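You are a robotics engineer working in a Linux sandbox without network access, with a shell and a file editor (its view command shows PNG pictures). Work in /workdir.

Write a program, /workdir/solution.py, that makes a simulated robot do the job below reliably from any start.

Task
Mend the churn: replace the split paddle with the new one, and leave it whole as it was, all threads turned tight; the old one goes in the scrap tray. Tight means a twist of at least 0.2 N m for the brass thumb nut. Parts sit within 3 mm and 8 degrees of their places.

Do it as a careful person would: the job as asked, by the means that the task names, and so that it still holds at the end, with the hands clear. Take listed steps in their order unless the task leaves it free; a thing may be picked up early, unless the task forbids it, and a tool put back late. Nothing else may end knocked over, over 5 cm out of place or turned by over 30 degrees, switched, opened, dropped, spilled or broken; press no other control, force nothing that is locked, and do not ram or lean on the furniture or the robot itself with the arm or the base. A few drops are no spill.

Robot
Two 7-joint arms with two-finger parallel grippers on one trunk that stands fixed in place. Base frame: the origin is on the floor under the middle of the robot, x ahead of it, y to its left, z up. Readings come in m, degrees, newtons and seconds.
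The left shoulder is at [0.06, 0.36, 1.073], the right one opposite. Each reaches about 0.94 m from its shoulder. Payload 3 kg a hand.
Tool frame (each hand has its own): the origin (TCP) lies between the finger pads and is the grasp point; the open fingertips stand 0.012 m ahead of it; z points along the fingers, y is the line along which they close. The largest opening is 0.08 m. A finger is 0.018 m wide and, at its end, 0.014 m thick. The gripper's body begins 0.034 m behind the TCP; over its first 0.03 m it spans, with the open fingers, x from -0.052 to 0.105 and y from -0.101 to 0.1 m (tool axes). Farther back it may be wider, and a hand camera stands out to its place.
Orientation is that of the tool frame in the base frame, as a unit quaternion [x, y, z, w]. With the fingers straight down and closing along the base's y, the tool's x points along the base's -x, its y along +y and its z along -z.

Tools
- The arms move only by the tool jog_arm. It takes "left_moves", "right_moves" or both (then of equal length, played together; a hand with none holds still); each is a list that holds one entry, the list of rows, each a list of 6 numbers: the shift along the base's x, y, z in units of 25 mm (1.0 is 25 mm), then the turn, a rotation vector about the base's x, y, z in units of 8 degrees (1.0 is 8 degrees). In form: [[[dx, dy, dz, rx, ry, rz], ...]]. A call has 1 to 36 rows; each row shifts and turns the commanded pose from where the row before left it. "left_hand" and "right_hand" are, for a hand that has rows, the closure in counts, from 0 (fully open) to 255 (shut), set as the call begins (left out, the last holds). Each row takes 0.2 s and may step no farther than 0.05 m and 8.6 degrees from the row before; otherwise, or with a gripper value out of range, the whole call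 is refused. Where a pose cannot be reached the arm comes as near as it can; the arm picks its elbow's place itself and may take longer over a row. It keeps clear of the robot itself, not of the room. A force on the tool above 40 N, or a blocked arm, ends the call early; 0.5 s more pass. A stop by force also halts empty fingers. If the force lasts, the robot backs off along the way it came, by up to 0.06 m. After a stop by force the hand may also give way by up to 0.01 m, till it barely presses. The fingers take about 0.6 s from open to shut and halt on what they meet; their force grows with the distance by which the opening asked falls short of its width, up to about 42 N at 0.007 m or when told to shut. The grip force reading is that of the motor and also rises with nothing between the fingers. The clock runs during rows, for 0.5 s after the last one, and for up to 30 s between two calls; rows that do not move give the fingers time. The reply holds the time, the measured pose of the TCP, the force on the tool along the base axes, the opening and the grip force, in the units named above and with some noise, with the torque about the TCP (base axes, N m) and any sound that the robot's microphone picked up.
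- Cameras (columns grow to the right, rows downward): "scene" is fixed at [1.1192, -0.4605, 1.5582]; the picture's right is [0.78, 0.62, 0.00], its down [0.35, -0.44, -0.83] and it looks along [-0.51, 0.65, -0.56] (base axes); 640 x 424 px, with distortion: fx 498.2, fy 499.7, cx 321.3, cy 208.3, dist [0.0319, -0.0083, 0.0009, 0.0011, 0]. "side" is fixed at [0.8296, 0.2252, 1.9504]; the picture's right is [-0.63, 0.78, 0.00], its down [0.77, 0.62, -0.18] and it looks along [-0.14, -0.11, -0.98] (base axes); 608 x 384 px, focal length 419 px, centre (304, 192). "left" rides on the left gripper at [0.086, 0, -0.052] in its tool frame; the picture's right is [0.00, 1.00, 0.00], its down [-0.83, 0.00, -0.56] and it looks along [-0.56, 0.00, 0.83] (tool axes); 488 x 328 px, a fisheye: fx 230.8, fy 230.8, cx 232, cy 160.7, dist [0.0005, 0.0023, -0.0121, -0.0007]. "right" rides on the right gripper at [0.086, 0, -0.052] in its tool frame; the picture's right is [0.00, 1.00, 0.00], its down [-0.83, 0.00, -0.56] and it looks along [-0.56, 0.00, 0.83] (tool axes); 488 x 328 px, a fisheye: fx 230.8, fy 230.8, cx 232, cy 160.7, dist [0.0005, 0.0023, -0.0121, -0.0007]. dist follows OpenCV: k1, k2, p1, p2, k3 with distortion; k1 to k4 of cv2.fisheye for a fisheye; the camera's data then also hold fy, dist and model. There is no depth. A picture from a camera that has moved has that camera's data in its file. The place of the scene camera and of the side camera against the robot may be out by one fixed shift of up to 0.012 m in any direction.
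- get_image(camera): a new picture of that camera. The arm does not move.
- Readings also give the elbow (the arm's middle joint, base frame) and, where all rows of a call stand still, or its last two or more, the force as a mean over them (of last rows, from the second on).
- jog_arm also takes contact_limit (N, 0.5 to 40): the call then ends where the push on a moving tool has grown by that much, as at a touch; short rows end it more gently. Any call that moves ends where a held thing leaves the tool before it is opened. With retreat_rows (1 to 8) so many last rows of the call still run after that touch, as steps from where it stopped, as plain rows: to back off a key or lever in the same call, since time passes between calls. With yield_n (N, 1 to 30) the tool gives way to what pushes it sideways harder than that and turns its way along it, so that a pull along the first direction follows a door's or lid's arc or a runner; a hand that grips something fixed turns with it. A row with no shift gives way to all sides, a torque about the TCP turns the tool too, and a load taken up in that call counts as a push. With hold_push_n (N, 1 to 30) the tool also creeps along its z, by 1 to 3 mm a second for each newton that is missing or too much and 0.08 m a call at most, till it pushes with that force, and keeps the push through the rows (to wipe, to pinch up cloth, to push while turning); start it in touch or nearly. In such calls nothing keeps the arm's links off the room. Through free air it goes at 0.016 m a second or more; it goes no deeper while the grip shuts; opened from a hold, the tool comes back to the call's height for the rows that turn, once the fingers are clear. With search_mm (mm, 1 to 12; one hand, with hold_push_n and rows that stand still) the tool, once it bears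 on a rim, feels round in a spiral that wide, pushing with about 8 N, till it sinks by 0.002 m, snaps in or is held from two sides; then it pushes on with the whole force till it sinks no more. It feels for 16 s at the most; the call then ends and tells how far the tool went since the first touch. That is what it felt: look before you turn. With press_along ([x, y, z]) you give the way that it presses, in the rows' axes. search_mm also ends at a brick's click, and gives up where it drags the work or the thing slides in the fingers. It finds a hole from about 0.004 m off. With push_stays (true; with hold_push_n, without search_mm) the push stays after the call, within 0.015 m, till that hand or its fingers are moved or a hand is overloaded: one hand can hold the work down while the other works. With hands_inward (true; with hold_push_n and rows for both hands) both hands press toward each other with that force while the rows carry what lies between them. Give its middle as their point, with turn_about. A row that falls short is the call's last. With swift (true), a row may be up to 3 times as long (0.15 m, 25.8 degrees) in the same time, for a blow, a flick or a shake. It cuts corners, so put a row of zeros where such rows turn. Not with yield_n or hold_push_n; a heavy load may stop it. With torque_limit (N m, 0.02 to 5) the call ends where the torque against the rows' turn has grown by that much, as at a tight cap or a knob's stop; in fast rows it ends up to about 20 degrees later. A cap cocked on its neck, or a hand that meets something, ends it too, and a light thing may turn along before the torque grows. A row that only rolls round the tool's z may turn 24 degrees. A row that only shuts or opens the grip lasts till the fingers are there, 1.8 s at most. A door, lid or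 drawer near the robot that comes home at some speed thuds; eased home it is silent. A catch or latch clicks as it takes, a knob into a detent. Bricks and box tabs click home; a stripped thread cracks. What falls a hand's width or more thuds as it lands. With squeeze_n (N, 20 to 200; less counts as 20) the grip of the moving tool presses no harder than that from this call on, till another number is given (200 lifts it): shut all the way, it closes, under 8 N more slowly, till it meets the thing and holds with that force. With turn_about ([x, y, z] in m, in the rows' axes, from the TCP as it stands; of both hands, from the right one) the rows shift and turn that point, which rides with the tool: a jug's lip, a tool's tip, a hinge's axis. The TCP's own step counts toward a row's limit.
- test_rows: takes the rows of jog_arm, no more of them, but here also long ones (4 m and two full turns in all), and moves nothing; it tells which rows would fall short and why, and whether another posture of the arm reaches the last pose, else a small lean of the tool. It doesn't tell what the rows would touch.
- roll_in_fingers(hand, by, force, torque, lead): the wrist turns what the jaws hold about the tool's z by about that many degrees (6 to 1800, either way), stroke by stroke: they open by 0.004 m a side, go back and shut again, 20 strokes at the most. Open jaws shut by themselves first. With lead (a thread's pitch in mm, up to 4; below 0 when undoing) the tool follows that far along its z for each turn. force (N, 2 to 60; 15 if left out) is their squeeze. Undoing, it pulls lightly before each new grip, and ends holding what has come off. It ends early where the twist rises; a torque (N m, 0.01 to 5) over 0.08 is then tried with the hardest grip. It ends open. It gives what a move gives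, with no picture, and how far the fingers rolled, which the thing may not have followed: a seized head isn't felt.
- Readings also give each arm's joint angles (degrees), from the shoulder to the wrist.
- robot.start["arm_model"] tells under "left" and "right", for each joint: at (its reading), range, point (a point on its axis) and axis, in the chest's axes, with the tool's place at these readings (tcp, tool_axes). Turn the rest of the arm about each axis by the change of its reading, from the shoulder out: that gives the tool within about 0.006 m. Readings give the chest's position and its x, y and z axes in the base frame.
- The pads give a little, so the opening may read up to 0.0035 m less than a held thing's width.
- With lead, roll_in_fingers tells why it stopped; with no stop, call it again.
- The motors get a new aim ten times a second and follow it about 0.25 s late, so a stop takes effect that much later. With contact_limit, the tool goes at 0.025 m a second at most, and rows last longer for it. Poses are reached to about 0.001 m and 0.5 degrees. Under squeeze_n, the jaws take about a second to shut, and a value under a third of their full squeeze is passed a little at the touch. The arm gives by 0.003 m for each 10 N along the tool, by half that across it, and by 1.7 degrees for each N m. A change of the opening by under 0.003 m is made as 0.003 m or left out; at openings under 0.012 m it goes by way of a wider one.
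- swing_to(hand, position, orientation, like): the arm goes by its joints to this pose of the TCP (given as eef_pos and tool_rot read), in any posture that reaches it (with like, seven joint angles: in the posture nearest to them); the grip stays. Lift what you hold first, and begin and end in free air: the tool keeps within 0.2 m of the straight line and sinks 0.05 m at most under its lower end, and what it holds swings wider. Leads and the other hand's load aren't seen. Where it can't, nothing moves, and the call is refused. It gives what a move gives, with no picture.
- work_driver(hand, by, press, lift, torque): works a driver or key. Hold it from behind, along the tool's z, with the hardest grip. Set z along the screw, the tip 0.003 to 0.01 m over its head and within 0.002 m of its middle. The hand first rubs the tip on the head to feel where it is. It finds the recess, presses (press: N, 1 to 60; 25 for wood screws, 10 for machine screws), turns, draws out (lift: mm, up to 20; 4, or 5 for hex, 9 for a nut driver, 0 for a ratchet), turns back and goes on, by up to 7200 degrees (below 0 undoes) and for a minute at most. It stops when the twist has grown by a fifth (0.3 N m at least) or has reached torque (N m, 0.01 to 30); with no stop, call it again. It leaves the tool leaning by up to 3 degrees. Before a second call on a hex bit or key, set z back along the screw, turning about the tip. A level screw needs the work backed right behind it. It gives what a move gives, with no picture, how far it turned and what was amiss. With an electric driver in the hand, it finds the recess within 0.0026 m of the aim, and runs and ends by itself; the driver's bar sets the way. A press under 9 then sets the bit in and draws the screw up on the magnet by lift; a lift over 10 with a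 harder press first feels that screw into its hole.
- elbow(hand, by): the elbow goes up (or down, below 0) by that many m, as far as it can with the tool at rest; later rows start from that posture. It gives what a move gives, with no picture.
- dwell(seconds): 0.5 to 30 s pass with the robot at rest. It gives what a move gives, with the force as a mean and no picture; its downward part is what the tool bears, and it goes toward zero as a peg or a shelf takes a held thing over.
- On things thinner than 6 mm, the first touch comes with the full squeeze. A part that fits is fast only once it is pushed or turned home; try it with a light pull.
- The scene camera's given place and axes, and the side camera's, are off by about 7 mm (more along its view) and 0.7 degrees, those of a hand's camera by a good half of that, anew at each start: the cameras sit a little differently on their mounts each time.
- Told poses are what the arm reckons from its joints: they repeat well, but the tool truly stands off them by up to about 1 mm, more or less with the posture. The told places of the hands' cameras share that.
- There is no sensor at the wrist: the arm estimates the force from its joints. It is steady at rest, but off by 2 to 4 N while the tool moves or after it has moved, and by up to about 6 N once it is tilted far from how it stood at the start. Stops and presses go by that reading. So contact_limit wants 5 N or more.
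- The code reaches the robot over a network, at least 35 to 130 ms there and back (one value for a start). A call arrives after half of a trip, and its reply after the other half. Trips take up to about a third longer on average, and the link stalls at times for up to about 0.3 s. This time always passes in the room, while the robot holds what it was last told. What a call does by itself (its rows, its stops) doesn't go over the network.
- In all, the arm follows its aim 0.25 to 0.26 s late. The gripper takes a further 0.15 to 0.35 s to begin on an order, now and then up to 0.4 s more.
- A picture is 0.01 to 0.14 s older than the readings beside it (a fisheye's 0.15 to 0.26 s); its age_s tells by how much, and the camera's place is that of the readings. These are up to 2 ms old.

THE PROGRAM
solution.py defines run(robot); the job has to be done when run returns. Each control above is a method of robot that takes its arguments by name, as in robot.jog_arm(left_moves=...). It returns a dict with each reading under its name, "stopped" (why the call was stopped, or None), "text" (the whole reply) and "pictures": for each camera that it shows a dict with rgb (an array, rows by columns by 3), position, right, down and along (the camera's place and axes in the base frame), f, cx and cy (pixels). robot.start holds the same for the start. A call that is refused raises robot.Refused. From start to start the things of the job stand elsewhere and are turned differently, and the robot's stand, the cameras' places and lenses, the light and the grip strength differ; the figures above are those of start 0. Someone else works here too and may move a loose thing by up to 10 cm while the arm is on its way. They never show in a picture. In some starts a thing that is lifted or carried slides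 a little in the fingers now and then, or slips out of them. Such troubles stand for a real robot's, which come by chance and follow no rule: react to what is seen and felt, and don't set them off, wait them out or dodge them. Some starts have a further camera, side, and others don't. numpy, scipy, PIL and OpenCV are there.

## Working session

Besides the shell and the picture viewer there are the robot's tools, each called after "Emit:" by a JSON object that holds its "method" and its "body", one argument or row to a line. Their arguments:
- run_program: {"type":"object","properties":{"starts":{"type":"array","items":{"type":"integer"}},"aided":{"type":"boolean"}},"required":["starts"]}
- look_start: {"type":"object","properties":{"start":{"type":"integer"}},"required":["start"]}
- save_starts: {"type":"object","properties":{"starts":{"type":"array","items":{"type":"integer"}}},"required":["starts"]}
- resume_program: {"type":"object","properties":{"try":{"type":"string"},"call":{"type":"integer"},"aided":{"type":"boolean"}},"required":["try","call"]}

Start 0 reads:
time: 0.0
left_eef_pos: [0.4392, 0.2804, 1.2782]
left_tool_rot: [0.001, 1.0, 0.0, 0.001]
left_force: [0.0, 0.0, -0.1]
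left_ft_torque: [0.01, -0.02, 0.0]
left_gripper_width: 0.08
left_gripper_force: 0.1
left_joint angles: [3.7, -29.3, 5.8, 117.1, 2.9, 92.0, 8.8]
left_elbow: [-0.023, 0.357, 1.3891]
right_eef_pos: [0.5588, -0.1507, 1.2689]
right_tool_rot: [0.0, 1.0, -0.001, 0.0]
right_force: [0.0, 0.0, 0.0]
right_ft_torque: [0.0, 0.0, 0.0]
right_gripper_width: 0.08
right_gripper_force: 0.1
right_joint angles: [17.9, -2.4, 4.7, 92.2, 0.1, 90.2, 22.7]
right_elbow: [0.124, -0.3322, 1.392]
chest position: [0.0001, -0.0001, 1.0731]
chest axes: [[1.0, 0.0, 0.0], [0.0, 1.0, 0.0], [0.0, 0.0, 1.0]]
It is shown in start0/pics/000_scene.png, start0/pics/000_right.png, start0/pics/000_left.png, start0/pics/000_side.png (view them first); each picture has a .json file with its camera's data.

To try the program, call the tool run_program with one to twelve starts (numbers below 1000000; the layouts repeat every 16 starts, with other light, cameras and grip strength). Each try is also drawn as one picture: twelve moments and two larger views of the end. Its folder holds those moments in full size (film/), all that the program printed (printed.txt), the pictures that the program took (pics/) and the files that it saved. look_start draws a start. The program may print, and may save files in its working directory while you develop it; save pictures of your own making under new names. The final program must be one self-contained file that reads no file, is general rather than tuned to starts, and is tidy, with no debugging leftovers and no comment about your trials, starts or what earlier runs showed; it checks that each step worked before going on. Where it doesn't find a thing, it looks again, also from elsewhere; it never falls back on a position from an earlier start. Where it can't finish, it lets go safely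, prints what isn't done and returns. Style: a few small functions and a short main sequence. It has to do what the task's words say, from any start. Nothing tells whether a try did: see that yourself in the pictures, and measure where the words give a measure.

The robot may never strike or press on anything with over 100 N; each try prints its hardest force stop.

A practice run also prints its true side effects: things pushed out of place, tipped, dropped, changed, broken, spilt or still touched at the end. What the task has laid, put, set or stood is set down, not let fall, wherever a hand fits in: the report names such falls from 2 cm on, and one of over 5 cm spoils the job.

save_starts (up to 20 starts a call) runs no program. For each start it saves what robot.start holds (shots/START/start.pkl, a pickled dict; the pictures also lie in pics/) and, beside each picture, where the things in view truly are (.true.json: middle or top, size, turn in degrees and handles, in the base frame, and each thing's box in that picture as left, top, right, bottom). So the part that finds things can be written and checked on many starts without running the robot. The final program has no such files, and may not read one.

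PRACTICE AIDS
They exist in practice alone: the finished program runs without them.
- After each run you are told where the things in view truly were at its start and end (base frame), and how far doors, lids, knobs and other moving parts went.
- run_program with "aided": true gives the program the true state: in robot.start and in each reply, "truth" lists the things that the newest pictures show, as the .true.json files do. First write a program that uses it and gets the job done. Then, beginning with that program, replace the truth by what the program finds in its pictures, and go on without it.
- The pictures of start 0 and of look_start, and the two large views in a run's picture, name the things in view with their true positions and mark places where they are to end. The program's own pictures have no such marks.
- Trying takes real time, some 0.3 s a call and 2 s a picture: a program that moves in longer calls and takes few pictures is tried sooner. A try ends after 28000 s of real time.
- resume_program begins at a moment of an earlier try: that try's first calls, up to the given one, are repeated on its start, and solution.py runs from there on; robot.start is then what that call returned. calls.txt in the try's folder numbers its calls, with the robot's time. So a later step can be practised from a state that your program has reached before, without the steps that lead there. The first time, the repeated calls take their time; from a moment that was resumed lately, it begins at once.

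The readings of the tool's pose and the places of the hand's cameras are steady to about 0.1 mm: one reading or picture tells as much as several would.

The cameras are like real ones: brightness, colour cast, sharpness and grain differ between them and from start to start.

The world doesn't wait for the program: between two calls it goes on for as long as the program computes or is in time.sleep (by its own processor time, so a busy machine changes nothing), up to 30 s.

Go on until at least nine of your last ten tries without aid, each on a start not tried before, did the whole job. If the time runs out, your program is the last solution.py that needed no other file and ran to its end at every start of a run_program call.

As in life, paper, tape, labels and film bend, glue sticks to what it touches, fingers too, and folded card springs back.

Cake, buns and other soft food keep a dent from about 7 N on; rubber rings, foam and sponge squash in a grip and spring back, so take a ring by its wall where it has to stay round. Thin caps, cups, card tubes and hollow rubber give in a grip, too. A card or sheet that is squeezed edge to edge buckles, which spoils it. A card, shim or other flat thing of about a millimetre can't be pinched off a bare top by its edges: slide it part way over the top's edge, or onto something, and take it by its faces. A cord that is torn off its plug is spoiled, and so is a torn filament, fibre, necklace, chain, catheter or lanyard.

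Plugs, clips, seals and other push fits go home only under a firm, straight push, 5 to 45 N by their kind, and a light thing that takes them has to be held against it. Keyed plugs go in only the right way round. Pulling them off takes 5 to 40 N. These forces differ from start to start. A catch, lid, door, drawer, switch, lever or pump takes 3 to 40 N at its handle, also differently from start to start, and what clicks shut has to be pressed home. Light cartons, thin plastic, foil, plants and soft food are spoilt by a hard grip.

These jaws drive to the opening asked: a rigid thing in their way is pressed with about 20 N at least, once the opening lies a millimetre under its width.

```bash
cd /workdir; ls -laR . | head -50; for f in start0/pics/*.json; do echo $f; cat $f; echo; done; nproc; free -g; python3 -V; pip list 2>/dev/null | head -50
```

```text
.:
total 16
drwxr-xr-x  4 agent agent 4096 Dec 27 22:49 .
drwxr-xr-x 22 root  root  4096 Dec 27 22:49 ..
drwxr-xr-x  2 agent agent 4096 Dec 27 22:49 pics
drwxr-xr-x  3 agent agent 4096 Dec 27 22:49 start0

./pics:
total 8
drwxr-xr-x 2 agent agent 4096 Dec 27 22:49 .
drwxr-xr-x 4 agent agent 4096 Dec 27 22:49 ..

./start0:
total 12
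drwxr-xr-x 3 agent agent 4096 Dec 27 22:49 .
drwxr-xr-x 4 agent agent 4096 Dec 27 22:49 ..
drwxr-xr-x 2 agent agent 4096 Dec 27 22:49 pics

./start0/pics:
total 1240
drwxr-xr-x 2 agent agent   4096 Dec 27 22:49 .
drwxr-xr-x 3 agent agent   4096 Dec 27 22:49 ..
-rw-r--r-- 1 agent agent    273 Jan  1  1970 000_left.json
-rw-r--r-- 1 agent agent 213874 Jan  1  1970 000_left.png
-rw-r--r-- 1 agent agent    274 Jan  1  1970 000_right.json
-rw-r--r-- 1 agent agent 198010 Jan  1  1970 000_right.png
-rw-r--r-- 1 agent agent    276 Jan  1  1970 000_scene.json
-rw-r--r-- 1 agent agent 437752 Jan  1  1970 000_scene.png
-rw-r--r-- 1 agent agent    197 Jan  1  1970 000_side.json
-rw-r--r-- 1 agent agent 385549 Jan  1  1970 000_side.png
start0/pics/000_left.json
{"position": [0.3535, 0.2812, 1.3307], "right": [0.0018, 1.0, 0.0003], "down": [0.8258, -0.0016, 0.5639], "along": [0.5639, -0.0008, -0.8258], "f": 230.8, "cx": 232.0, "cy": 160.7, "fy": 230.8, "dist": [0.0005, 0.0023, -0.0121, -0.0007], "model": "fisheye", "age_s": 0.214}
start0/pics/000_right.json
{"position": [0.4717, -0.151, 1.3214], "right": [0.0009, 1.0, -0.0004], "down": [0.8262, -0.0005, 0.5633], "along": [0.5633, -0.0009, -0.8262], "f": 230.8, "cx": 232.0, "cy": 160.7, "fy": 230.8, "dist": [0.0005, 0.0023, -0.0121, -0.0007], "model": "fisheye", "age_s": 0.186}
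start0/pics/000_scene.json
{"position": [1.1192, -0.4605, 1.5582], "right": [0.7826, 0.6225, 0.0], "down": [0.3517, -0.4421, -0.8251], "along": [-0.5136, 0.6458, -0.5649], "f": 498.2, "cx": 321.3, "cy": 208.3, "fy": 499.7, "dist": [0.0319, -0.0083, 0.0009, 0.0011, 0], "model": "radial", "age_s": 0.046}
start0/pics/000_side.json
{"position": [0.8296, 0.2252, 1.9504], "right": [-0.6251, 0.7805, 0.0], "down": [0.7685, 0.6155, -0.1751], "along": [-0.1367, -0.1095, -0.9845], "f": 418.6, "cx": 304.0, "cy": 192.0, "age_s": 0.03}
2
               total        used        free      shared  buff/cache   available
Mem:               3           0           3           0           0           3
Swap:              0           0           0
Python 3.13.15
```

View /workdir/start0/pics/000_scene.png

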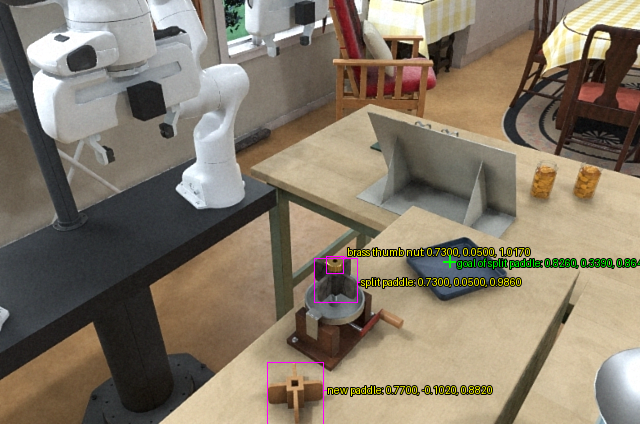

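View /workdir/start0/pics/000_right.png

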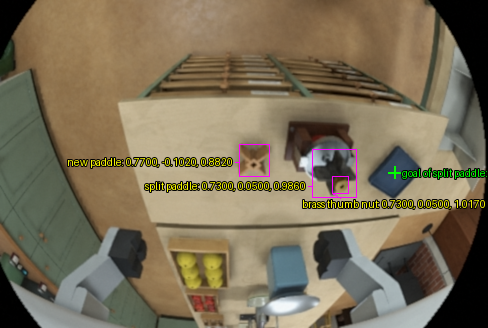

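View /workdir/start0/pics/000_left.png

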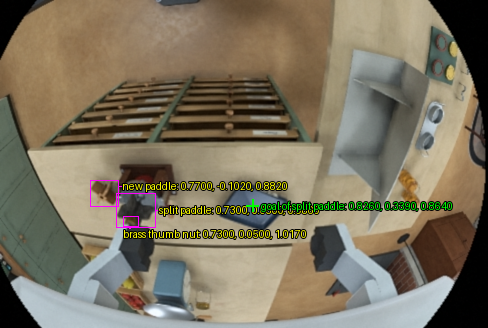

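View /workdir/start0/pics/000_side.png

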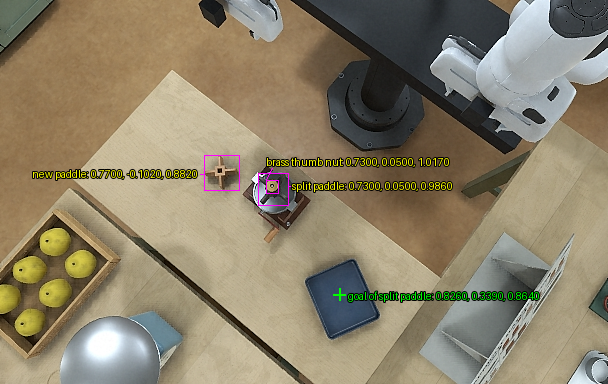

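Emit:
{"method": "save_starts", "body": {
  "starts": [0,1,2,3,4,5,6,7,8,9,10,11,12,13,14,15]
}}

```text
shots/0: start.pkl, pics/000_scene.true.json, pics/000_right.true.json, pics/000_left.true.json, pics/000_side.true.json
shots/1: start.pkl, pics/000_scene.true.json, pics/000_right.true.json, pics/000_left.true.json, pics/000_side.true.json
shots/2: start.pkl, pics/000_scene.true.json, pics/000_right.true.json, pics/000_left.true.json, pics/000_side.true.json
shots/3: start.pkl, pics/000_scene.true.json, pics/000_right.true.json, pics/000_left.true.json, pics/000_side.true.json
shots/4: start.pkl, pics/000_scene.true.json, pics/000_right.true.json, pics/000_left.true.json, pics/000_side.true.json
shots/5: start.pkl, pics/000_scene.true.json, pics/000_right.true.json, pics/000_left.true.json, pics/000_side.true.json
shots/6: start.pkl, pics/000_scene.true.json, pics/000_right.true.json, pics/000_left.true.json, pics/000_side.true.json
shots/7: start.pkl, pics/000_scene.true.json, pics/000_right.true.json, pics/000_left.true.json, pics/000_side.true.json
shots/8: start.pkl, pics/000_scene.true.json, pics/000_right.true.json, pics/000_left.true.json, pics/000_side.true.json
shots/9: start.pkl, pics/000_scene.true.json, pics/000_right.true.json, pics/000_left.true.json, pics/000_side.true.json
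shots/10: start.pkl, pics/000_scene.true.json, pics/000_right.true.json, pics/000_left.true.json, pics/000_side.true.json
shots/11: start.pkl, pics/000_scene.true.json, pics/000_right.true.json, pics/000_left.true.json, pics/000_side.true.json
shots/12: start.pkl, pics/000_scene.true.json, pics/000_right.true.json, pics/000_left.true.json, pics/000_side.true.json
shots/13: start.pkl, pics/000_scene.true.json, pics/000_right.true.json, pics/000_left.true.json, pics/000_side.true.json
shots/14: start.pkl, pics/000_scene.true.json, pics/000_right.true.json, pics/000_left.true.json, pics/000_side.true.json
shots/15: start.pkl, pics/000_scene.true.json, pics/000_right.true.json, pics/000_left.true.json, pics/000_side.true.json
```

```bash
cd /workdir; ls shots/0 shots/0/pics; cat shots/0/pics/000_scene.true.json; echo; python3 -c "
import pickle,pprint
s=pickle.load(open('shots/0/start.pkl','rb'))
for k,v in s.items():
    if k=='pictures':
        for c,p in v.items(): print(c,{a:(b if a!='rgb' else b.shape) for a,b in p.items()})
    else: print(k,v)
"
python3 -c "
import json,glob
for i in range(16):
    print(i)
    seen={}
    for f in glob.glob(f'shots/{i}/pics/*.true.json'):
        d=json.load(open(f))
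        for t in (d if isinstance(d,list) else d.get('things',[])):
            seen[t['name']]={k:v for k,v in t.items() if k not in('box','name')}
    for k,v in seen.items(): print('  ',k,v)
"; python3 -c "import cv2,scipy,numpy;print(cv2.__version__,scipy.__version__,numpy.__version__)"; python3 -c "import matplotlib"; python3 -c "import mujoco"
```

```text
shots/0:
pics
start.pkl

shots/0/pics:
000_left.json
000_left.png
000_left.true.json
000_right.json
000_right.png
000_right.true.json
000_scene.json
000_scene.png
000_scene.true.json
000_side.json
000_side.png
000_side.true.json
{"time_s": 0.0, "things": [{"name": "new paddle", "centre": [0.77, -0.102, 0.882], "size": [0.086, 0.086, 0.044], "yaw": -137.0, "tilt": 0, "foot_top_z": [0.86, 0.904], "box": [267, 362, 323, 424]}, {"name": "brass thumb nut", "centre": [0.73, 0.05, 1.017], "size": [0.028, 0.028, 0.018], "yaw": -90.0, "tilt": 0, "foot_top_z": [1.008, 1.026], "box": [326, 256, 343, 273]}, {"name": "split paddle", "centre": [0.73, 0.05, 0.986], "size": [0.086, 0.086, 0.044], "yaw": -90.0, "tilt": 0, "foot_top_z": [0.964, 1.008], "box": [314, 258, 357, 302]}, {"name": "scrap tray", "top": [0.826, 0.339, 0.864], "size": [0.148, 0.128], "yaw": -118.0}]}
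stopped None
text time: 0.0
left_eef_pos: [0.4392, 0.2804, 1.2782]
left_tool_rot: [0.001, 1.0, 0.0, 0.001]
left_force: [0.0, 0.0, -0.1]
left_ft_torque: [0.01, -0.02, 0.0]
left_gripper_width: 0.08
left_gripper_force: 0.1
left_joint angles: [3.7, -29.3, 5.8, 117.1, 2.9, 92.0, 8.8]
left_elbow: [-0.023, 0.357, 1.3891]
right_eef_pos: [0.5588, -0.1507, 1.2689]
right_tool_rot: [0.0, 1.0, -0.001, 0.0]
right_force: [0.0, 0.0, 0.0]
right_ft_torque: [0.0, 0.0, 0.0]
right_gripper_width: 0.08
right_gripper_force: 0.1
right_joint angles: [17.9, -2.4, 4.7, 92.2, 0.1, 90.2, 22.7]
right_elbow: [0.124, -0.3322, 1.392]
chest position: [0.0001, -0.0001, 1.0731]
chest axes: [[1.0, 0.0, 0.0], [0.0, 1.0, 0.0], [0.0, 0.0, 1.0]]
time 0.0
left_eef_pos [0.4392, 0.2804, 1.2782]
left_tool_rot [0.001, 1.0, 0.0, 0.001]
left_force [0.0, 0.0, -0.1]
left_ft_torque [0.01, -0.02, 0.0]
left_gripper_width 0.08
left_gripper_force 0.1
left_joint angles [3.7, -29.3, 5.8, 117.1, 2.9, 92.0, 8.8]
left_elbow [-0.023, 0.357, 1.3891]
right_eef_pos [0.5588, -0.1507, 1.2689]
right_tool_rot [0.0, 1.0, -0.001, 0.0]
right_force [0.0, 0.0, 0.0]
right_ft_torque [0.0, 0.0, 0.0]
right_gripper_width 0.08
right_gripper_force 0.1
right_joint angles [17.9, -2.4, 4.7, 92.2, 0.1, 90.2, 22.7]
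right_elbow [0.124, -0.3322, 1.392]
chest position [0.0001, -0.0001, 1.0731]
chest axes [[1.0, 0.0, 0.0], [0.0, 1.0, 0.0], [0.0, 0.0, 1.0]]
scene {'position': array([ 1.1192, -0.4605,  1.5582]), 'right': array([0.7826, 0.6225, 0.    ]), 'down': array([ 0.3517, -0.4421, -0.8251]), 'along': array([-0.5136,  0.6458, -0.5649]), 'f': 498.2, 'cx': 321.3, 'cy': 208.3, 'fy': 499.7, 'dist': array([ 0.0319, -0.0083,  0.0009,  0.0011,  0.    ]), 'model': 'radial', 'age_s': 0.046, 'rgb': (424, 640, 3)}
right {'position': array([ 0.4717, -0.151 ,  1.3214]), 'right': array([ 9.e-04,  1.e+00, -4.e-04]), 'down': array([ 8.262e-01, -5.000e-04,  5.633e-01]), 'along': array([ 0.5633, -0.0009, -0.8262]), 'f': 230.8, 'cx': 232.0, 'cy': 160.7, 'fy': 230.8, 'dist': array([ 0.0005,  0.0023, -0.0121, -0.0007]), 'model': 'fisheye', 'age_s': 0.186, 'rgb': (328, 488, 3)}
left {'position': array([0.3535, 0.2812, 1.3307]), 'right': array([1.8e-03, 1.0e+00, 3.0e-04]), 'down': array([ 0.8258, -0.0016,  0.5639]), 'along': array([ 5.639e-01, -8.000e-04, -8.258e-01]), 'f': 230.8, 'cx': 232.0, 'cy': 160.7, 'fy': 230.8, 'dist': array([ 0.0005,  0.0023, -0.0121, -0.0007]), 'model': 'fisheye', 'age_s': 0.214, 'rgb': (328, 488, 3)}
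side {'position': array([0.8296, 0.2252, 1.9504]), 'right': array([-0.6251,  0.7805,  0.    ]), 'down': array([ 0.7685,  0.6155, -0.1751]), 'along': array([-0.1367, -0.1095, -0.9845]), 'f': 418.6, 'cx': 304.0, 'cy': 192.0, 'age_s': 0.03, 'rgb': (384, 608, 3)}
arm_model {'left': {'at': [3.69, -29.3, 5.84, 117.06, 2.87, 92.04, 8.81], 'range': [[-164.0, 164.0], [-99.0, 99.0], [-164.0, 164.0], [6.0, 174.0], [-164.0, 164.0], [-33.0, 179.0], [-209.0, 119.0]], 'point': [[0.06, 0.36, 0.0], [0.06, 0.36, 0.0], [-0.0943, 0.37, 0.2756], [-0.0234, 0.357, 0.3157], [0.3521, 0.2941, 0.4122], [0.3521, 0.2941, 0.4122], [0.4391, 0.2804, 0.3053]], 'axis': [[0.0, 0.0, -1.0], [0.0644, 0.9979, 0.0], [0.4883, -0.0315, -0.8721], [0.1526, 0.987, 0.0498], [-0.9873, 0.1545, -0.0368], [0.1546, 0.988, -0.0002], [-0.0011, 0.0004, 1.0]], 'slides': [False, False, False, False, False, False, False], 'tcp': [0.4392, 0.2804, 0.2053], 'tool_axes': [[-1.0, 0.0015, -0.0011], [0.0015, 1.0, -0.0003], [0.0011, -0.0004, -1.0]]}, 'right': {'at': [17.92, -2.39, 4.73, 92.19, 0.13, 90.19, 22.67], 'range': [[-164.0, 164.0], [-99.0, 99.0], [-164.0, 164.0], [6.0, 174.0], [-164.0, 164.0], [-33.0, 179.0], [-209.0, 119.0]], 'point': [[0.06, -0.36, 0.0], [0.06, -0.36, 0.0], [0.0475, -0.364, 0.3157], [0.1235, -0.3323, 0.3192], [0.4776, -0.1843, 0.4029], [0.4776, -0.1843, 0.4029], [0.5588, -0.1505, 0.2959]], 'axis': [[0.0, 0.0, 1.0], [-0.3077, 0.9515, 0.0], [-0.0396, -0.0128, 0.9991], [-0.385, 0.9229, -0.0034], [0.9229, 0.385, 0.0033], [-0.385, 0.9229, -0.0011], [0.0004, -0.0011, -1.0]], 'slides': [False, False, False, False, False, False, False], 'tcp': [0.5589, -0.1506, 0.1959], 'tool_axes': [[-1.0, 0.0005, -0.0004], [0.0005, 1.0, -0.0011], [0.0004, -0.0011, -1.0]]}}
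0
   new paddle {'centre': [0.77, -0.102, 0.882], 'size': [0.086, 0.086, 0.044], 'yaw': -137.0, 'tilt': 0, 'foot_top_z': [0.86, 0.904]}
   brass thumb nut {'centre': [0.73, 0.05, 1.017], 'size': [0.028, 0.028, 0.018], 'yaw': -90.0, 'tilt': 0, 'foot_top_z': [1.008, 1.026]}
   split paddle {'centre': [0.73, 0.05, 0.986], 'size': [0.086, 0.086, 0.044], 'yaw': -90.0, 'tilt': 0, 'foot_top_z': [0.964, 1.008]}
   scrap tray {'top': [0.826, 0.339, 0.864], 'size': [0.148, 0.128], 'yaw': -118.0}
1
   new paddle {'centre': [0.755, 0.025, 0.882], 'size': [0.086, 0.086, 0.044], 'yaw': -69.0, 'tilt': 0, 'foot_top_z': [0.86, 0.904]}
   brass thumb nut {'centre': [0.73, 0.15, 1.017], 'size': [0.028, 0.028, 0.018], 'yaw': -90.0, 'tilt': 0, 'foot_top_z': [1.008, 1.026]}
   split paddle {'centre': [0.73, 0.15, 0.986], 'size': [0.086, 0.086, 0.044], 'yaw': -90.0, 'tilt': 0, 'foot_top_z': [0.964, 1.008]}
   scrap tray {'centre': [0.784, 0.35, 0.871], 'size': [0.16, 0.14, 0.022], 'yaw': -79.0, 'tilt': 0, 'foot_top_z': [0.86, 0.882]}
2
   new paddle {'centre': [0.733, -0.116, 0.882], 'size': [0.086, 0.086, 0.044], 'yaw': -20.0, 'tilt': 0, 'foot_top_z': [0.86, 0.904]}
   brass thumb nut {'centre': [0.68, 0.05, 1.017], 'size': [0.028, 0.028, 0.018], 'yaw': -90.0, 'tilt': 0, 'foot_top_z': [1.008, 1.026]}
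   split paddle {'centre': [0.68, 0.05, 0.986], 'size': [0.086, 0.086, 0.044], 'yaw': -90.0, 'tilt': 0, 'foot_top_z': [0.964, 1.008]}
   scrap tray {'top': [0.814, 0.224, 0.864], 'size': [0.148, 0.128], 'yaw': -108.0}
3
   new paddle {'centre': [0.813, 0.051, 0.882], 'size': [0.086, 0.086, 0.044], 'yaw': 109.0, 'tilt': 0, 'foot_top_z': [0.86, 0.904]}
   brass thumb nut {'centre': [0.68, 0.15, 1.017], 'size': [0.028, 0.028, 0.018], 'yaw': -90.0, 'tilt': 0, 'foot_top_z': [1.008, 1.026]}
   split paddle {'centre': [0.68, 0.15, 0.986], 'size': [0.086, 0.086, 0.044], 'yaw': -90.0, 'tilt': 0, 'foot_top_z': [0.964, 1.008]}
   scrap tray {'top': [0.761, 0.354, 0.864], 'size': [0.148, 0.128], 'yaw': -58.0}
4
   new paddle {'centre': [0.802, -0.18, 0.882], 'size': [0.086, 0.086, 0.044], 'yaw': 114.0, 'tilt': 0, 'foot_top_z': [0.86, 0.904]}
   brass thumb nut {'centre': [0.68, 0.05, 1.017], 'size': [0.028, 0.028, 0.018], 'yaw': -90.0, 'tilt': 0, 'foot_top_z': [1.008, 1.026]}
   split paddle {'centre': [0.68, 0.05, 0.986], 'size': [0.086, 0.086, 0.044], 'yaw': -90.0, 'tilt': 0, 'foot_top_z': [0.964, 1.008]}
   scrap tray {'top': [0.697, 0.249, 0.864], 'size': [0.148, 0.128], 'yaw': -93.0}
5
   new paddle {'centre': [0.67, -0.081, 0.882], 'size': [0.086, 0.086, 0.044], 'yaw': 50.0, 'tilt': 0, 'foot_top_z': [0.86, 0.904]}
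   brass thumb nut {'centre': [0.68, 0.05, 1.017], 'size': [0.028, 0.028, 0.018], 'yaw': -90.0, 'tilt': 0, 'foot_top_z': [1.008, 1.026]}
   split paddle {'centre': [0.68, 0.05, 0.986], 'size': [0.086, 0.086, 0.044], 'yaw': -90.0, 'tilt': 0, 'foot_top_z': [0.964, 1.008]}
   scrap tray {'centre': [0.761, 0.342, 0.871], 'size': [0.16, 0.14, 0.022], 'yaw': -101.0, 'tilt': 0, 'foot_top_z': [0.86, 0.882]}
6
   new paddle {'centre': [0.747, -0.127, 0.882], 'size': [0.086, 0.086, 0.044], 'yaw': -144.0, 'tilt': 0, 'foot_top_z': [0.86, 0.904]}
   brass thumb nut {'centre': [0.68, 0.15, 1.017], 'size': [0.028, 0.028, 0.018], 'yaw': -90.0, 'tilt': 0, 'foot_top_z': [1.008, 1.026]}
   split paddle {'centre': [0.68, 0.15, 0.986], 'size': [0.086, 0.086, 0.044], 'yaw': -90.0, 'tilt': 0, 'foot_top_z': [0.964, 1.008]}
   scrap tray {'top': [0.753, 0.389, 0.864], 'size': [0.148, 0.128], 'yaw': -99.0}
7
   new paddle {'centre': [0.762, -0.095, 0.882], 'size': [0.086, 0.086, 0.044], 'yaw': 129.0, 'tilt': 0, 'foot_top_z': [0.86, 0.904]}
   brass thumb nut {'centre': [0.68, 0.1, 1.017], 'size': [0.028, 0.028, 0.018], 'yaw': -90.0, 'tilt': 0, 'foot_top_z': [1.008, 1.026]}
   split paddle {'centre': [0.68, 0.1, 0.986], 'size': [0.086, 0.086, 0.044], 'yaw': -90.0, 'tilt': 0, 'foot_top_z': [0.964, 1.008]}
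   scrap tray {'top': [0.788, 0.341, 0.864], 'size': [0.148, 0.128], 'yaw': -51.0}
8
   new paddle {'centre': [0.775, 0.135, 0.882], 'size': [0.086, 0.086, 0.044], 'yaw': -154.0, 'tilt': 0, 'foot_top_z': [0.86, 0.904]}
   brass thumb nut {'centre': [0.63, 0.2, 1.017], 'size': [0.028, 0.028, 0.018], 'yaw': -90.0, 'tilt': 0, 'foot_top_z': [1.008, 1.026]}
   split paddle {'centre': [0.63, 0.2, 0.986], 'size': [0.086, 0.086, 0.044], 'yaw': -90.0, 'tilt': 0, 'foot_top_z': [0.964, 1.008]}
   scrap tray {'centre': [0.65, 0.384, 0.871], 'size': [0.16, 0.14, 0.022], 'yaw': -80.0, 'tilt': 0, 'foot_top_z': [0.86, 0.882]}
9
   new paddle {'centre': [0.851, -0.03, 0.882], 'size': [0.086, 0.086, 0.044], 'yaw': -10.0, 'tilt': 0, 'foot_top_z': [0.86, 0.904]}
   brass thumb nut {'centre': [0.68, 0.05, 1.017], 'size': [0.028, 0.028, 0.018], 'yaw': -90.0, 'tilt': 0, 'foot_top_z': [1.008, 1.026]}
   split paddle {'centre': [0.68, 0.05, 0.986], 'size': [0.086, 0.086, 0.044], 'yaw': -90.0, 'tilt': 0, 'foot_top_z': [0.964, 1.008]}
   scrap tray {'centre': [0.746, 0.23, 0.871], 'size': [0.16, 0.14, 0.022], 'yaw': -96.0, 'tilt': 0, 'foot_top_z': [0.86, 0.882]}
10
   new paddle {'centre': [0.711, -0.148, 0.882], 'size': [0.086, 0.086, 0.044], 'yaw': -116.0, 'tilt': 0, 'foot_top_z': [0.86, 0.904]}
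   brass thumb nut {'centre': [0.68, 0.1, 1.017], 'size': [0.028, 0.028, 0.018], 'yaw': -90.0, 'tilt': 0, 'foot_top_z': [1.008, 1.026]}
   split paddle {'centre': [0.68, 0.1, 0.986], 'size': [0.086, 0.086, 0.044], 'yaw': -90.0, 'tilt': 0, 'foot_top_z': [0.964, 1.008]}
   scrap tray {'top': [0.822, 0.3, 0.864], 'size': [0.148, 0.128], 'yaw': -72.0}
11
   new paddle {'centre': [0.821, -0.094, 0.882], 'size': [0.086, 0.086, 0.044], 'yaw': 18.0, 'tilt': 0, 'foot_top_z': [0.86, 0.904]}
   brass thumb nut {'centre': [0.68, 0.1, 1.017], 'size': [0.028, 0.028, 0.018], 'yaw': -90.0, 'tilt': 0, 'foot_top_z': [1.008, 1.026]}
   split paddle {'centre': [0.68, 0.1, 0.986], 'size': [0.086, 0.086, 0.044], 'yaw': -90.0, 'tilt': 0, 'foot_top_z': [0.964, 1.008]}
   scrap tray {'top': [0.726, 0.371, 0.864], 'size': [0.148, 0.128], 'yaw': -96.0}
12
   new paddle {'centre': [0.65, 0.087, 0.882], 'size': [0.086, 0.086, 0.044], 'yaw': 140.0, 'tilt': 0, 'foot_top_z': [0.86, 0.904]}
   brass thumb nut {'centre': [0.63, 0.2, 1.017], 'size': [0.028, 0.028, 0.018], 'yaw': -90.0, 'tilt': 0, 'foot_top_z': [1.008, 1.026]}
   split paddle {'centre': [0.63, 0.2, 0.986], 'size': [0.086, 0.086, 0.044], 'yaw': -90.0, 'tilt': 0, 'foot_top_z': [0.964, 1.008]}
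   scrap tray {'centre': [0.743, 0.461, 0.871], 'size': [0.16, 0.14, 0.022], 'yaw': -67.0, 'tilt': 0, 'foot_top_z': [0.86, 0.882]}
13
   new paddle {'centre': [0.755, -0.086, 0.882], 'size': [0.086, 0.086, 0.044], 'yaw': 110.0, 'tilt': 0, 'foot_top_z': [0.86, 0.904]}
   brass thumb nut {'centre': [0.68, 0.05, 1.017], 'size': [0.028, 0.028, 0.018], 'yaw': -90.0, 'tilt': 0, 'foot_top_z': [1.008, 1.026]}
   split paddle {'centre': [0.68, 0.05, 0.986], 'size': [0.086, 0.086, 0.044], 'yaw': -90.0, 'tilt': 0, 'foot_top_z': [0.964, 1.008]}
   scrap tray {'top': [0.7, 0.244, 0.864], 'size': [0.148, 0.128], 'yaw': -74.0}
14
   new paddle {'centre': [0.657, -0.218, 0.882], 'size': [0.086, 0.086, 0.044], 'yaw': -62.0, 'tilt': 0, 'foot_top_z': [0.86, 0.904]}
   brass thumb nut {'centre': [0.68, 0.05, 1.017], 'size': [0.028, 0.028, 0.018], 'yaw': -90.0, 'tilt': 0, 'foot_top_z': [1.008, 1.026]}
   split paddle {'centre': [0.68, 0.05, 0.986], 'size': [0.086, 0.086, 0.044], 'yaw': -90.0, 'tilt': 0, 'foot_top_z': [0.964, 1.008]}
   scrap tray {'top': [0.794, 0.23, 0.864], 'size': [0.148, 0.128], 'yaw': -85.0}
15
   new paddle {'centre': [0.735, -0.247, 0.882], 'size': [0.086, 0.086, 0.044], 'yaw': -126.0, 'tilt': 0, 'foot_top_z': [0.86, 0.904]}
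   brass thumb nut {'centre': [0.68, 0.05, 1.017], 'size': [0.028, 0.028, 0.018], 'yaw': -90.0, 'tilt': 0, 'foot_top_z': [1.008, 1.026]}
   split paddle {'centre': [0.68, 0.05, 0.986], 'size': [0.086, 0.086, 0.044], 'yaw': -90.0, 'tilt': 0, 'foot_top_z': [0.964, 1.008]}
   scrap tray {'centre': [0.689, 0.312, 0.871], 'size': [0.16, 0.14, 0.022], 'yaw': -91.0, 'tilt': 0, 'foot_top_z': [0.86, 0.882]}
4.12.0 1.16.1 2.3.5Traceback (most recent call last):
  File "<string>", line 1, in <module>
    import matplotlib
ModuleNotFoundError: No module named 'matplotlib'
```

```bash
cd /workdir; mkdir -p dev view; cat > dev/mont.py <<'E'
import pickle,numpy as np,cv2
S=[pickle.load(open(f'shots/{i}/start.pkl','rb')) for i in range(16)]
for cam in ['scene','right','left','side']:
    ims=[]
    for i,s in enumerate(S):
        p=s['pictures'].get(cam)
        im=np.zeros((300,450,3),np.uint8) if p is None else cv2.resize(p['rgb'][:,:,::-1],(450,300),interpolation=cv2.INTER_AREA)
        cv2.putText(im,str(i),(5,20),0,0.7,(0,255,0),2)
        ims.append(im)
    cv2.imwrite(f'view/all_{cam}.png',np.vstack([np.hstack(ims[r*4:r*4+4]) for r in range(4)]))
for i,s in enumerate(S):
    print(i,s['left_eef_pos'],s['right_eef_pos'],s['chest position'],[(c,p['rgb'].shape[:2],p['f'],p.get('model')) for c,p in s['pictures'].items()])
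    print('   ',s['pictures']['scene']['position'],s['pictures']['scene']['along'],s['left_tool_rot'],s['right_tool_rot'])
E
python3 dev/mont.py; python3 -c "import mujoco; print(mujoco.__version__)"; python3 -m pip list 2>/dev/null | head -40
```

```text
0 [0.4392, 0.2804, 1.2782] [0.5588, -0.1507, 1.2689] [0.0001, -0.0001, 1.0731] [('scene', (424, 640), 498.2, 'radial'), ('right', (328, 488), 230.8, 'fisheye'), ('left', (328, 488), 230.8, 'fisheye'), ('side', (384, 608), 418.6, None)]
    [ 1.1192 -0.4605  1.5582] [-0.5136  0.6458 -0.5649] [0.001, 1.0, 0.0, 0.001] [0.0, 1.0, -0.001, 0.0]
1 [0.5317, 0.3322, 1.2217] [0.4825, -0.0505, 1.2752] [-0.0, -0.0002, 1.0731] [('scene', (424, 640), 570.0, 'radial'), ('right', (328, 488), 230.8, 'fisheye'), ('left', (328, 488), 230.8, 'fisheye'), ('side', (384, 608), 413.0, None)]
    [ 1.18   -0.2036  1.5894] [-0.6382  0.4333 -0.6363] [0.0, 1.0, 0.0, -0.001] [0.0, 1.0, 0.0, -0.001]
2 [0.478, 0.287, 1.258] [0.4696, -0.1224, 1.2419] [-0.0, -0.0002, 1.0732] [('scene', (424, 640), 407.6, 'radial'), ('right', (328, 488), 230.8, 'fisheye'), ('left', (328, 488), 230.8, 'fisheye'), ('side', (384, 608), 527.5, None)]
    [0.8728 0.6467 1.663 ] [-0.317  -0.5873 -0.7447] [0.0, 1.0, 0.0, 0.0] [0.001, 1.0, 0.001, 0.0]
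3 [0.4887, 0.3416, 1.2985] [0.4691, -0.1238, 1.2062] [-0.0002, 0.0, 1.0729] [('scene', (424, 640), 464.1, 'radial'), ('right', (328, 488), 230.8, 'fisheye'), ('left', (328, 488), 230.8, 'fisheye'), ('side', (384, 608), 527.5, None)]
    [1.1298 0.2703 1.7857] [-0.5483 -0.1189 -0.8278] [0.0, 1.0, 0.0, 0.0] [0.0, 1.0, 0.0, -0.001]
4 [0.4503, 0.1804, 1.306] [0.4687, -0.1244, 1.2174] [0.0, 0.0001, 1.0728] [('scene', (424, 640), 429.5, 'radial'), ('right', (328, 488), 230.8, 'fisheye'), ('left', (328, 488), 230.8, 'fisheye'), ('side', (384, 608), 415.4, None)]
    [0.8124 0.7246 1.5036] [-0.2367 -0.7663 -0.5973] [0.0, 1.0, 0.0, -0.001] [0.0, 1.0, 0.0, 0.0]
5 [0.6119, 0.2726, 1.2581] [0.499, -0.1502, 1.2356] [0.0001, 0.0001, 1.073] [('scene', (424, 640), 387.2, 'radial'), ('right', (328, 488), 230.8, 'fisheye'), ('left', (328, 488), 230.8, 'fisheye'), ('side', (384, 608), 527.5, None)]
    [0.9353 0.5644 1.7656] [-0.3484 -0.4377 -0.8288] [0.0, 1.0, 0.0, 0.0] [0.0, 1.0, 0.0, 0.0]
6 [0.4362, 0.2996, 1.262] [0.5644, -0.1436, 1.3071] [0.0, -0.0, 1.0731] [('scene', (424, 640), 362.2, 'radial'), ('right', (328, 488), 230.8, 'fisheye'), ('left', (328, 488), 230.8, 'fisheye'), ('side', (384, 608), 490.3, None)]
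    [0.7913 0.7826 1.6696] [-0.2244 -0.6611 -0.716 ] [0.0, 1.0, 0.0, 0.0] [0.0, 1.0, 0.0, 0.0]
7 [0.4642, 0.2257, 1.2613] [0.4959, -0.1698, 1.2893] [0.0001, -0.0, 1.0731] [('scene', (424, 640), 535.8, 'radial'), ('right', (328, 488), 230.8, 'fisheye'), ('left', (328, 488), 230.8, 'fisheye'), ('side', (384, 608), 507.1, None)]
    [ 1.1076 -0.4868  1.5101] [-0.5455  0.6487 -0.5308] [0.0, 1.0, 0.0, -0.001] [0.0, 1.0, 0.0, 0.001]
8 [0.4518, 0.4475, 1.2255] [0.4788, -0.079, 1.2548] [0.0002, 0.0, 1.0731] [('scene', (424, 640), 570.0, 'radial'), ('right', (328, 488), 230.8, 'fisheye'), ('left', (328, 488), 230.8, 'fisheye'), ('side', (384, 608), 488.4, None)]
    [0.9104 1.0659 1.7873] [-0.2865 -0.7139 -0.639 ] [0.0, 1.0, 0.0, 0.0] [0.0, 1.0, 0.0, 0.0]
9 [0.6132, 0.2588, 1.2743] [0.4717, -0.1118, 1.2876] [0.0001, 0.0001, 1.0729] [('scene', (424, 640), 448.2, 'radial'), ('right', (328, 488), 230.8, 'fisheye'), ('left', (328, 488), 230.8, 'fisheye'), ('side', (384, 608), 527.5, None)]
    [ 1.1958 -0.0796  1.6323] [-0.6679  0.1872 -0.7203] [0.0, 1.0, 0.0, 0.0] [0.0, 1.0, 0.0, -0.001]
10 [0.4926, 0.3533, 1.237] [0.5017, -0.128, 1.2882] [0.0, -0.0001, 1.0731] [('scene', (424, 640), 376.3, 'radial'), ('right', (328, 488), 230.8, 'fisheye'), ('left', (328, 488), 230.8, 'fisheye'), ('side', (384, 608), 527.5, None)]
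    [1.1404 0.5958 1.6297] [-0.5519 -0.4668 -0.691 ] [0.0, 1.0, 0.001, 0.0] [0.0, 1.0, 0.0, 0.0]
11 [0.5627, 0.2922, 1.2895] [0.4667, -0.1317, 1.2488] [0.0001, -0.0001, 1.0729] [('scene', (424, 640), 431.9, 'radial'), ('right', (328, 488), 230.8, 'fisheye'), ('left', (328, 488), 230.8, 'fisheye'), ('side', (384, 608), 377.5, None)]
    [ 0.8487 -0.3292  1.7444] [-0.3086  0.478  -0.8224] [0.0, 1.0, 0.0, 0.0] [0.0, 1.0, 0.0, 0.001]
12 [0.4869, 0.4138, 1.2054] [0.4787, -0.0785, 1.2382] [-0.0001, -0.0, 1.073] [('scene', (424, 640), 570.0, 'radial'), ('right', (328, 488), 230.8, 'fisheye'), ('left', (328, 488), 230.8, 'fisheye'), ('side', (384, 608), 406.4, None)]
    [ 1.0477 -0.3468  1.5804] [-0.5304  0.6236 -0.5743] [-0.001, 1.0, 0.0, 0.0] [0.0, 1.0, 0.0, 0.0]
13 [0.5852, 0.2556, 1.3056] [0.5032, -0.1294, 1.2873] [-0.0001, -0.0001, 1.073] [('scene', (424, 640), 438.3, 'radial'), ('right', (328, 488), 230.8, 'fisheye'), ('left', (328, 488), 230.8, 'fisheye'), ('side', (384, 608), 477.0, None)]
    [1.1792 0.333  1.6088] [-0.6646 -0.3072 -0.6812] [0.0, 1.0, 0.0, 0.0] [0.0, 1.0, 0.0, 0.001]
14 [0.521, 0.2962, 1.2774] [0.493, -0.167, 1.3017] [0.0, 0.0002, 1.073] [('scene', (424, 640), 570.0, 'radial'), ('right', (328, 488), 230.8, 'fisheye'), ('left', (328, 488), 230.8, 'fisheye'), ('side', (384, 608), 469.5, None)]
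    [ 1.1704 -0.2295  1.7276] [-0.6316  0.3061 -0.7123] [0.001, 1.0, 0.0, 0.0] [0.0, 1.0, 0.0, 0.0]
15 [0.5331, 0.3045, 1.2023] [0.5975, -0.2482, 1.2534] [0.0001, -0.0001, 1.0731] [('scene', (424, 640), 543.8, 'radial'), ('right', (328, 488), 230.8, 'fisheye'), ('left', (328, 488), 230.8, 'fisheye'), ('side', (384, 608), 433.5, None)]
    [1.151  0.1188 1.7699] [-0.6075 -0.1079 -0.787 ] [0.0, 1.0, 0.0, 0.0] [0.0, 1.0, 0.0, 0.0]
3.10.0
```

View /workdir/view/all_scene.png

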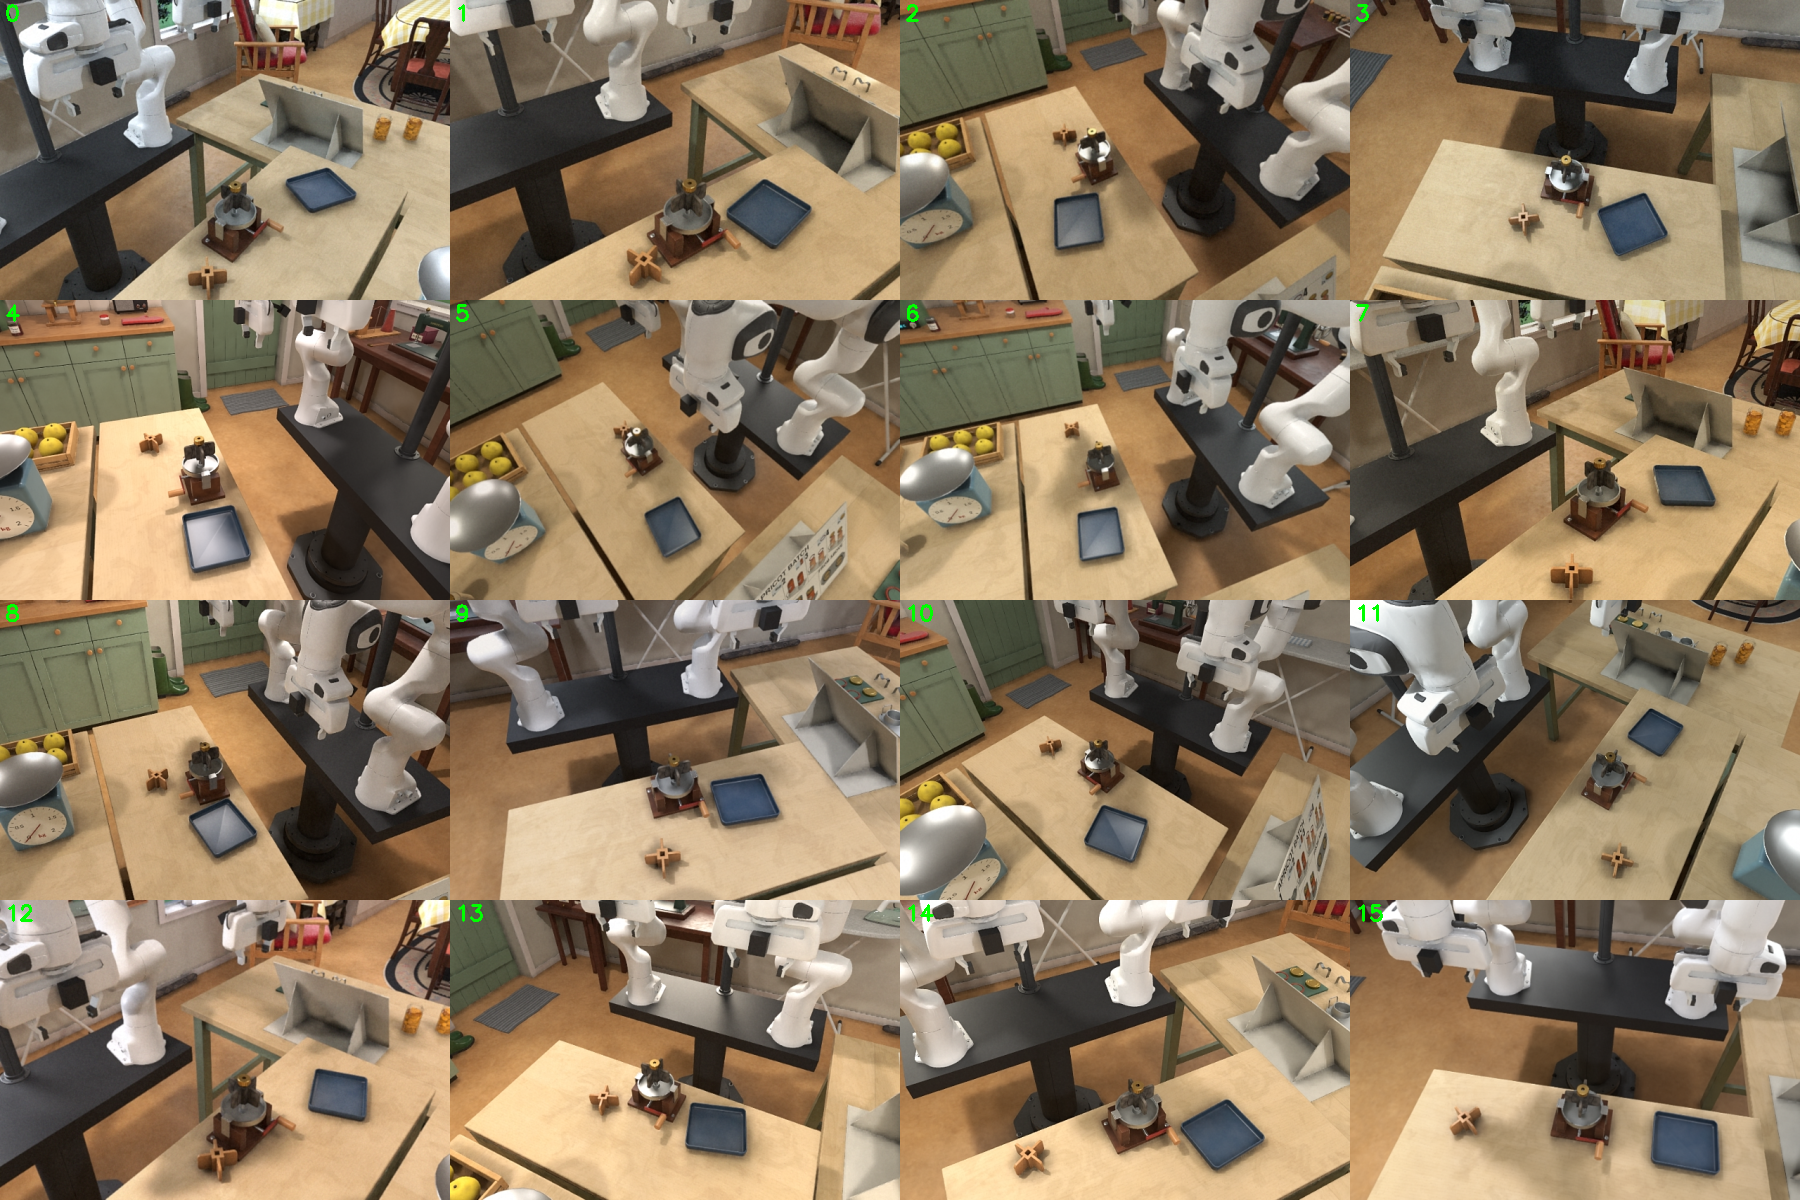

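View /workdir/view/all_right.png

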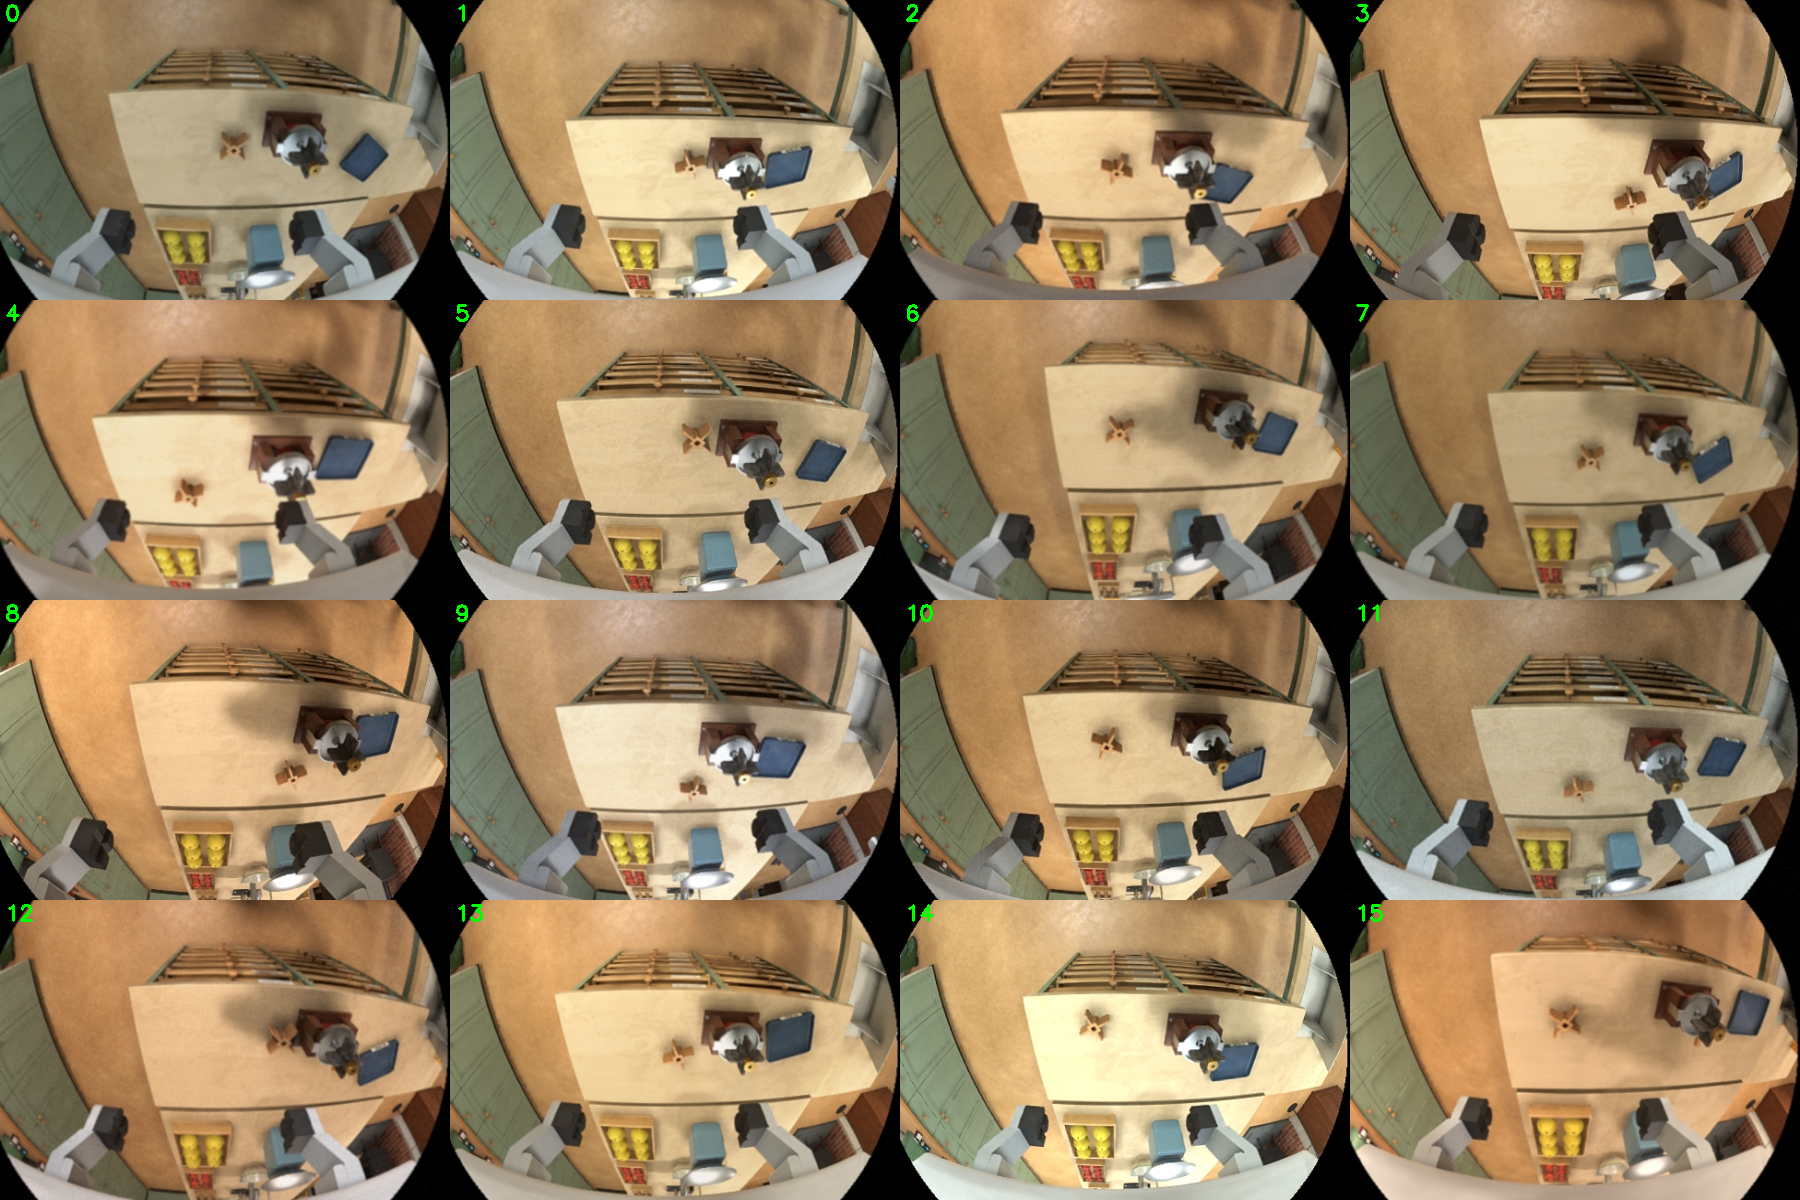

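```bash
cd /workdir; cat > dev/zoom.py <<'E'
import pickle,numpy as np,cv2,json
ims=[]
for i in [1,7,8,12,14,15]:
    s=pickle.load(open(f'shots/{i}/start.pkl','rb'))
    t=json.load(open(f'shots/{i}/pics/000_scene.true.json'))
    b=[x for x in t['things'] if x['name']=='split paddle'][0]['box']
    cx,cy=(b[0]+b[2])//2,(b[1]+b[3])//2+25
    im=cv2.getRectSubPix(s['pictures']['scene']['rgb'][:,:,::-1].copy(),(150,150),(cx,cy))
    ims.append(cv2.resize(im,(600,600),interpolation=cv2.INTER_CUBIC))
cv2.imwrite('view/z.png',np.vstack([np.hstack(ims[:3]),np.hstack(ims[3:])]))
E
python3 dev/zoom.py
```

```text
(no output)
```

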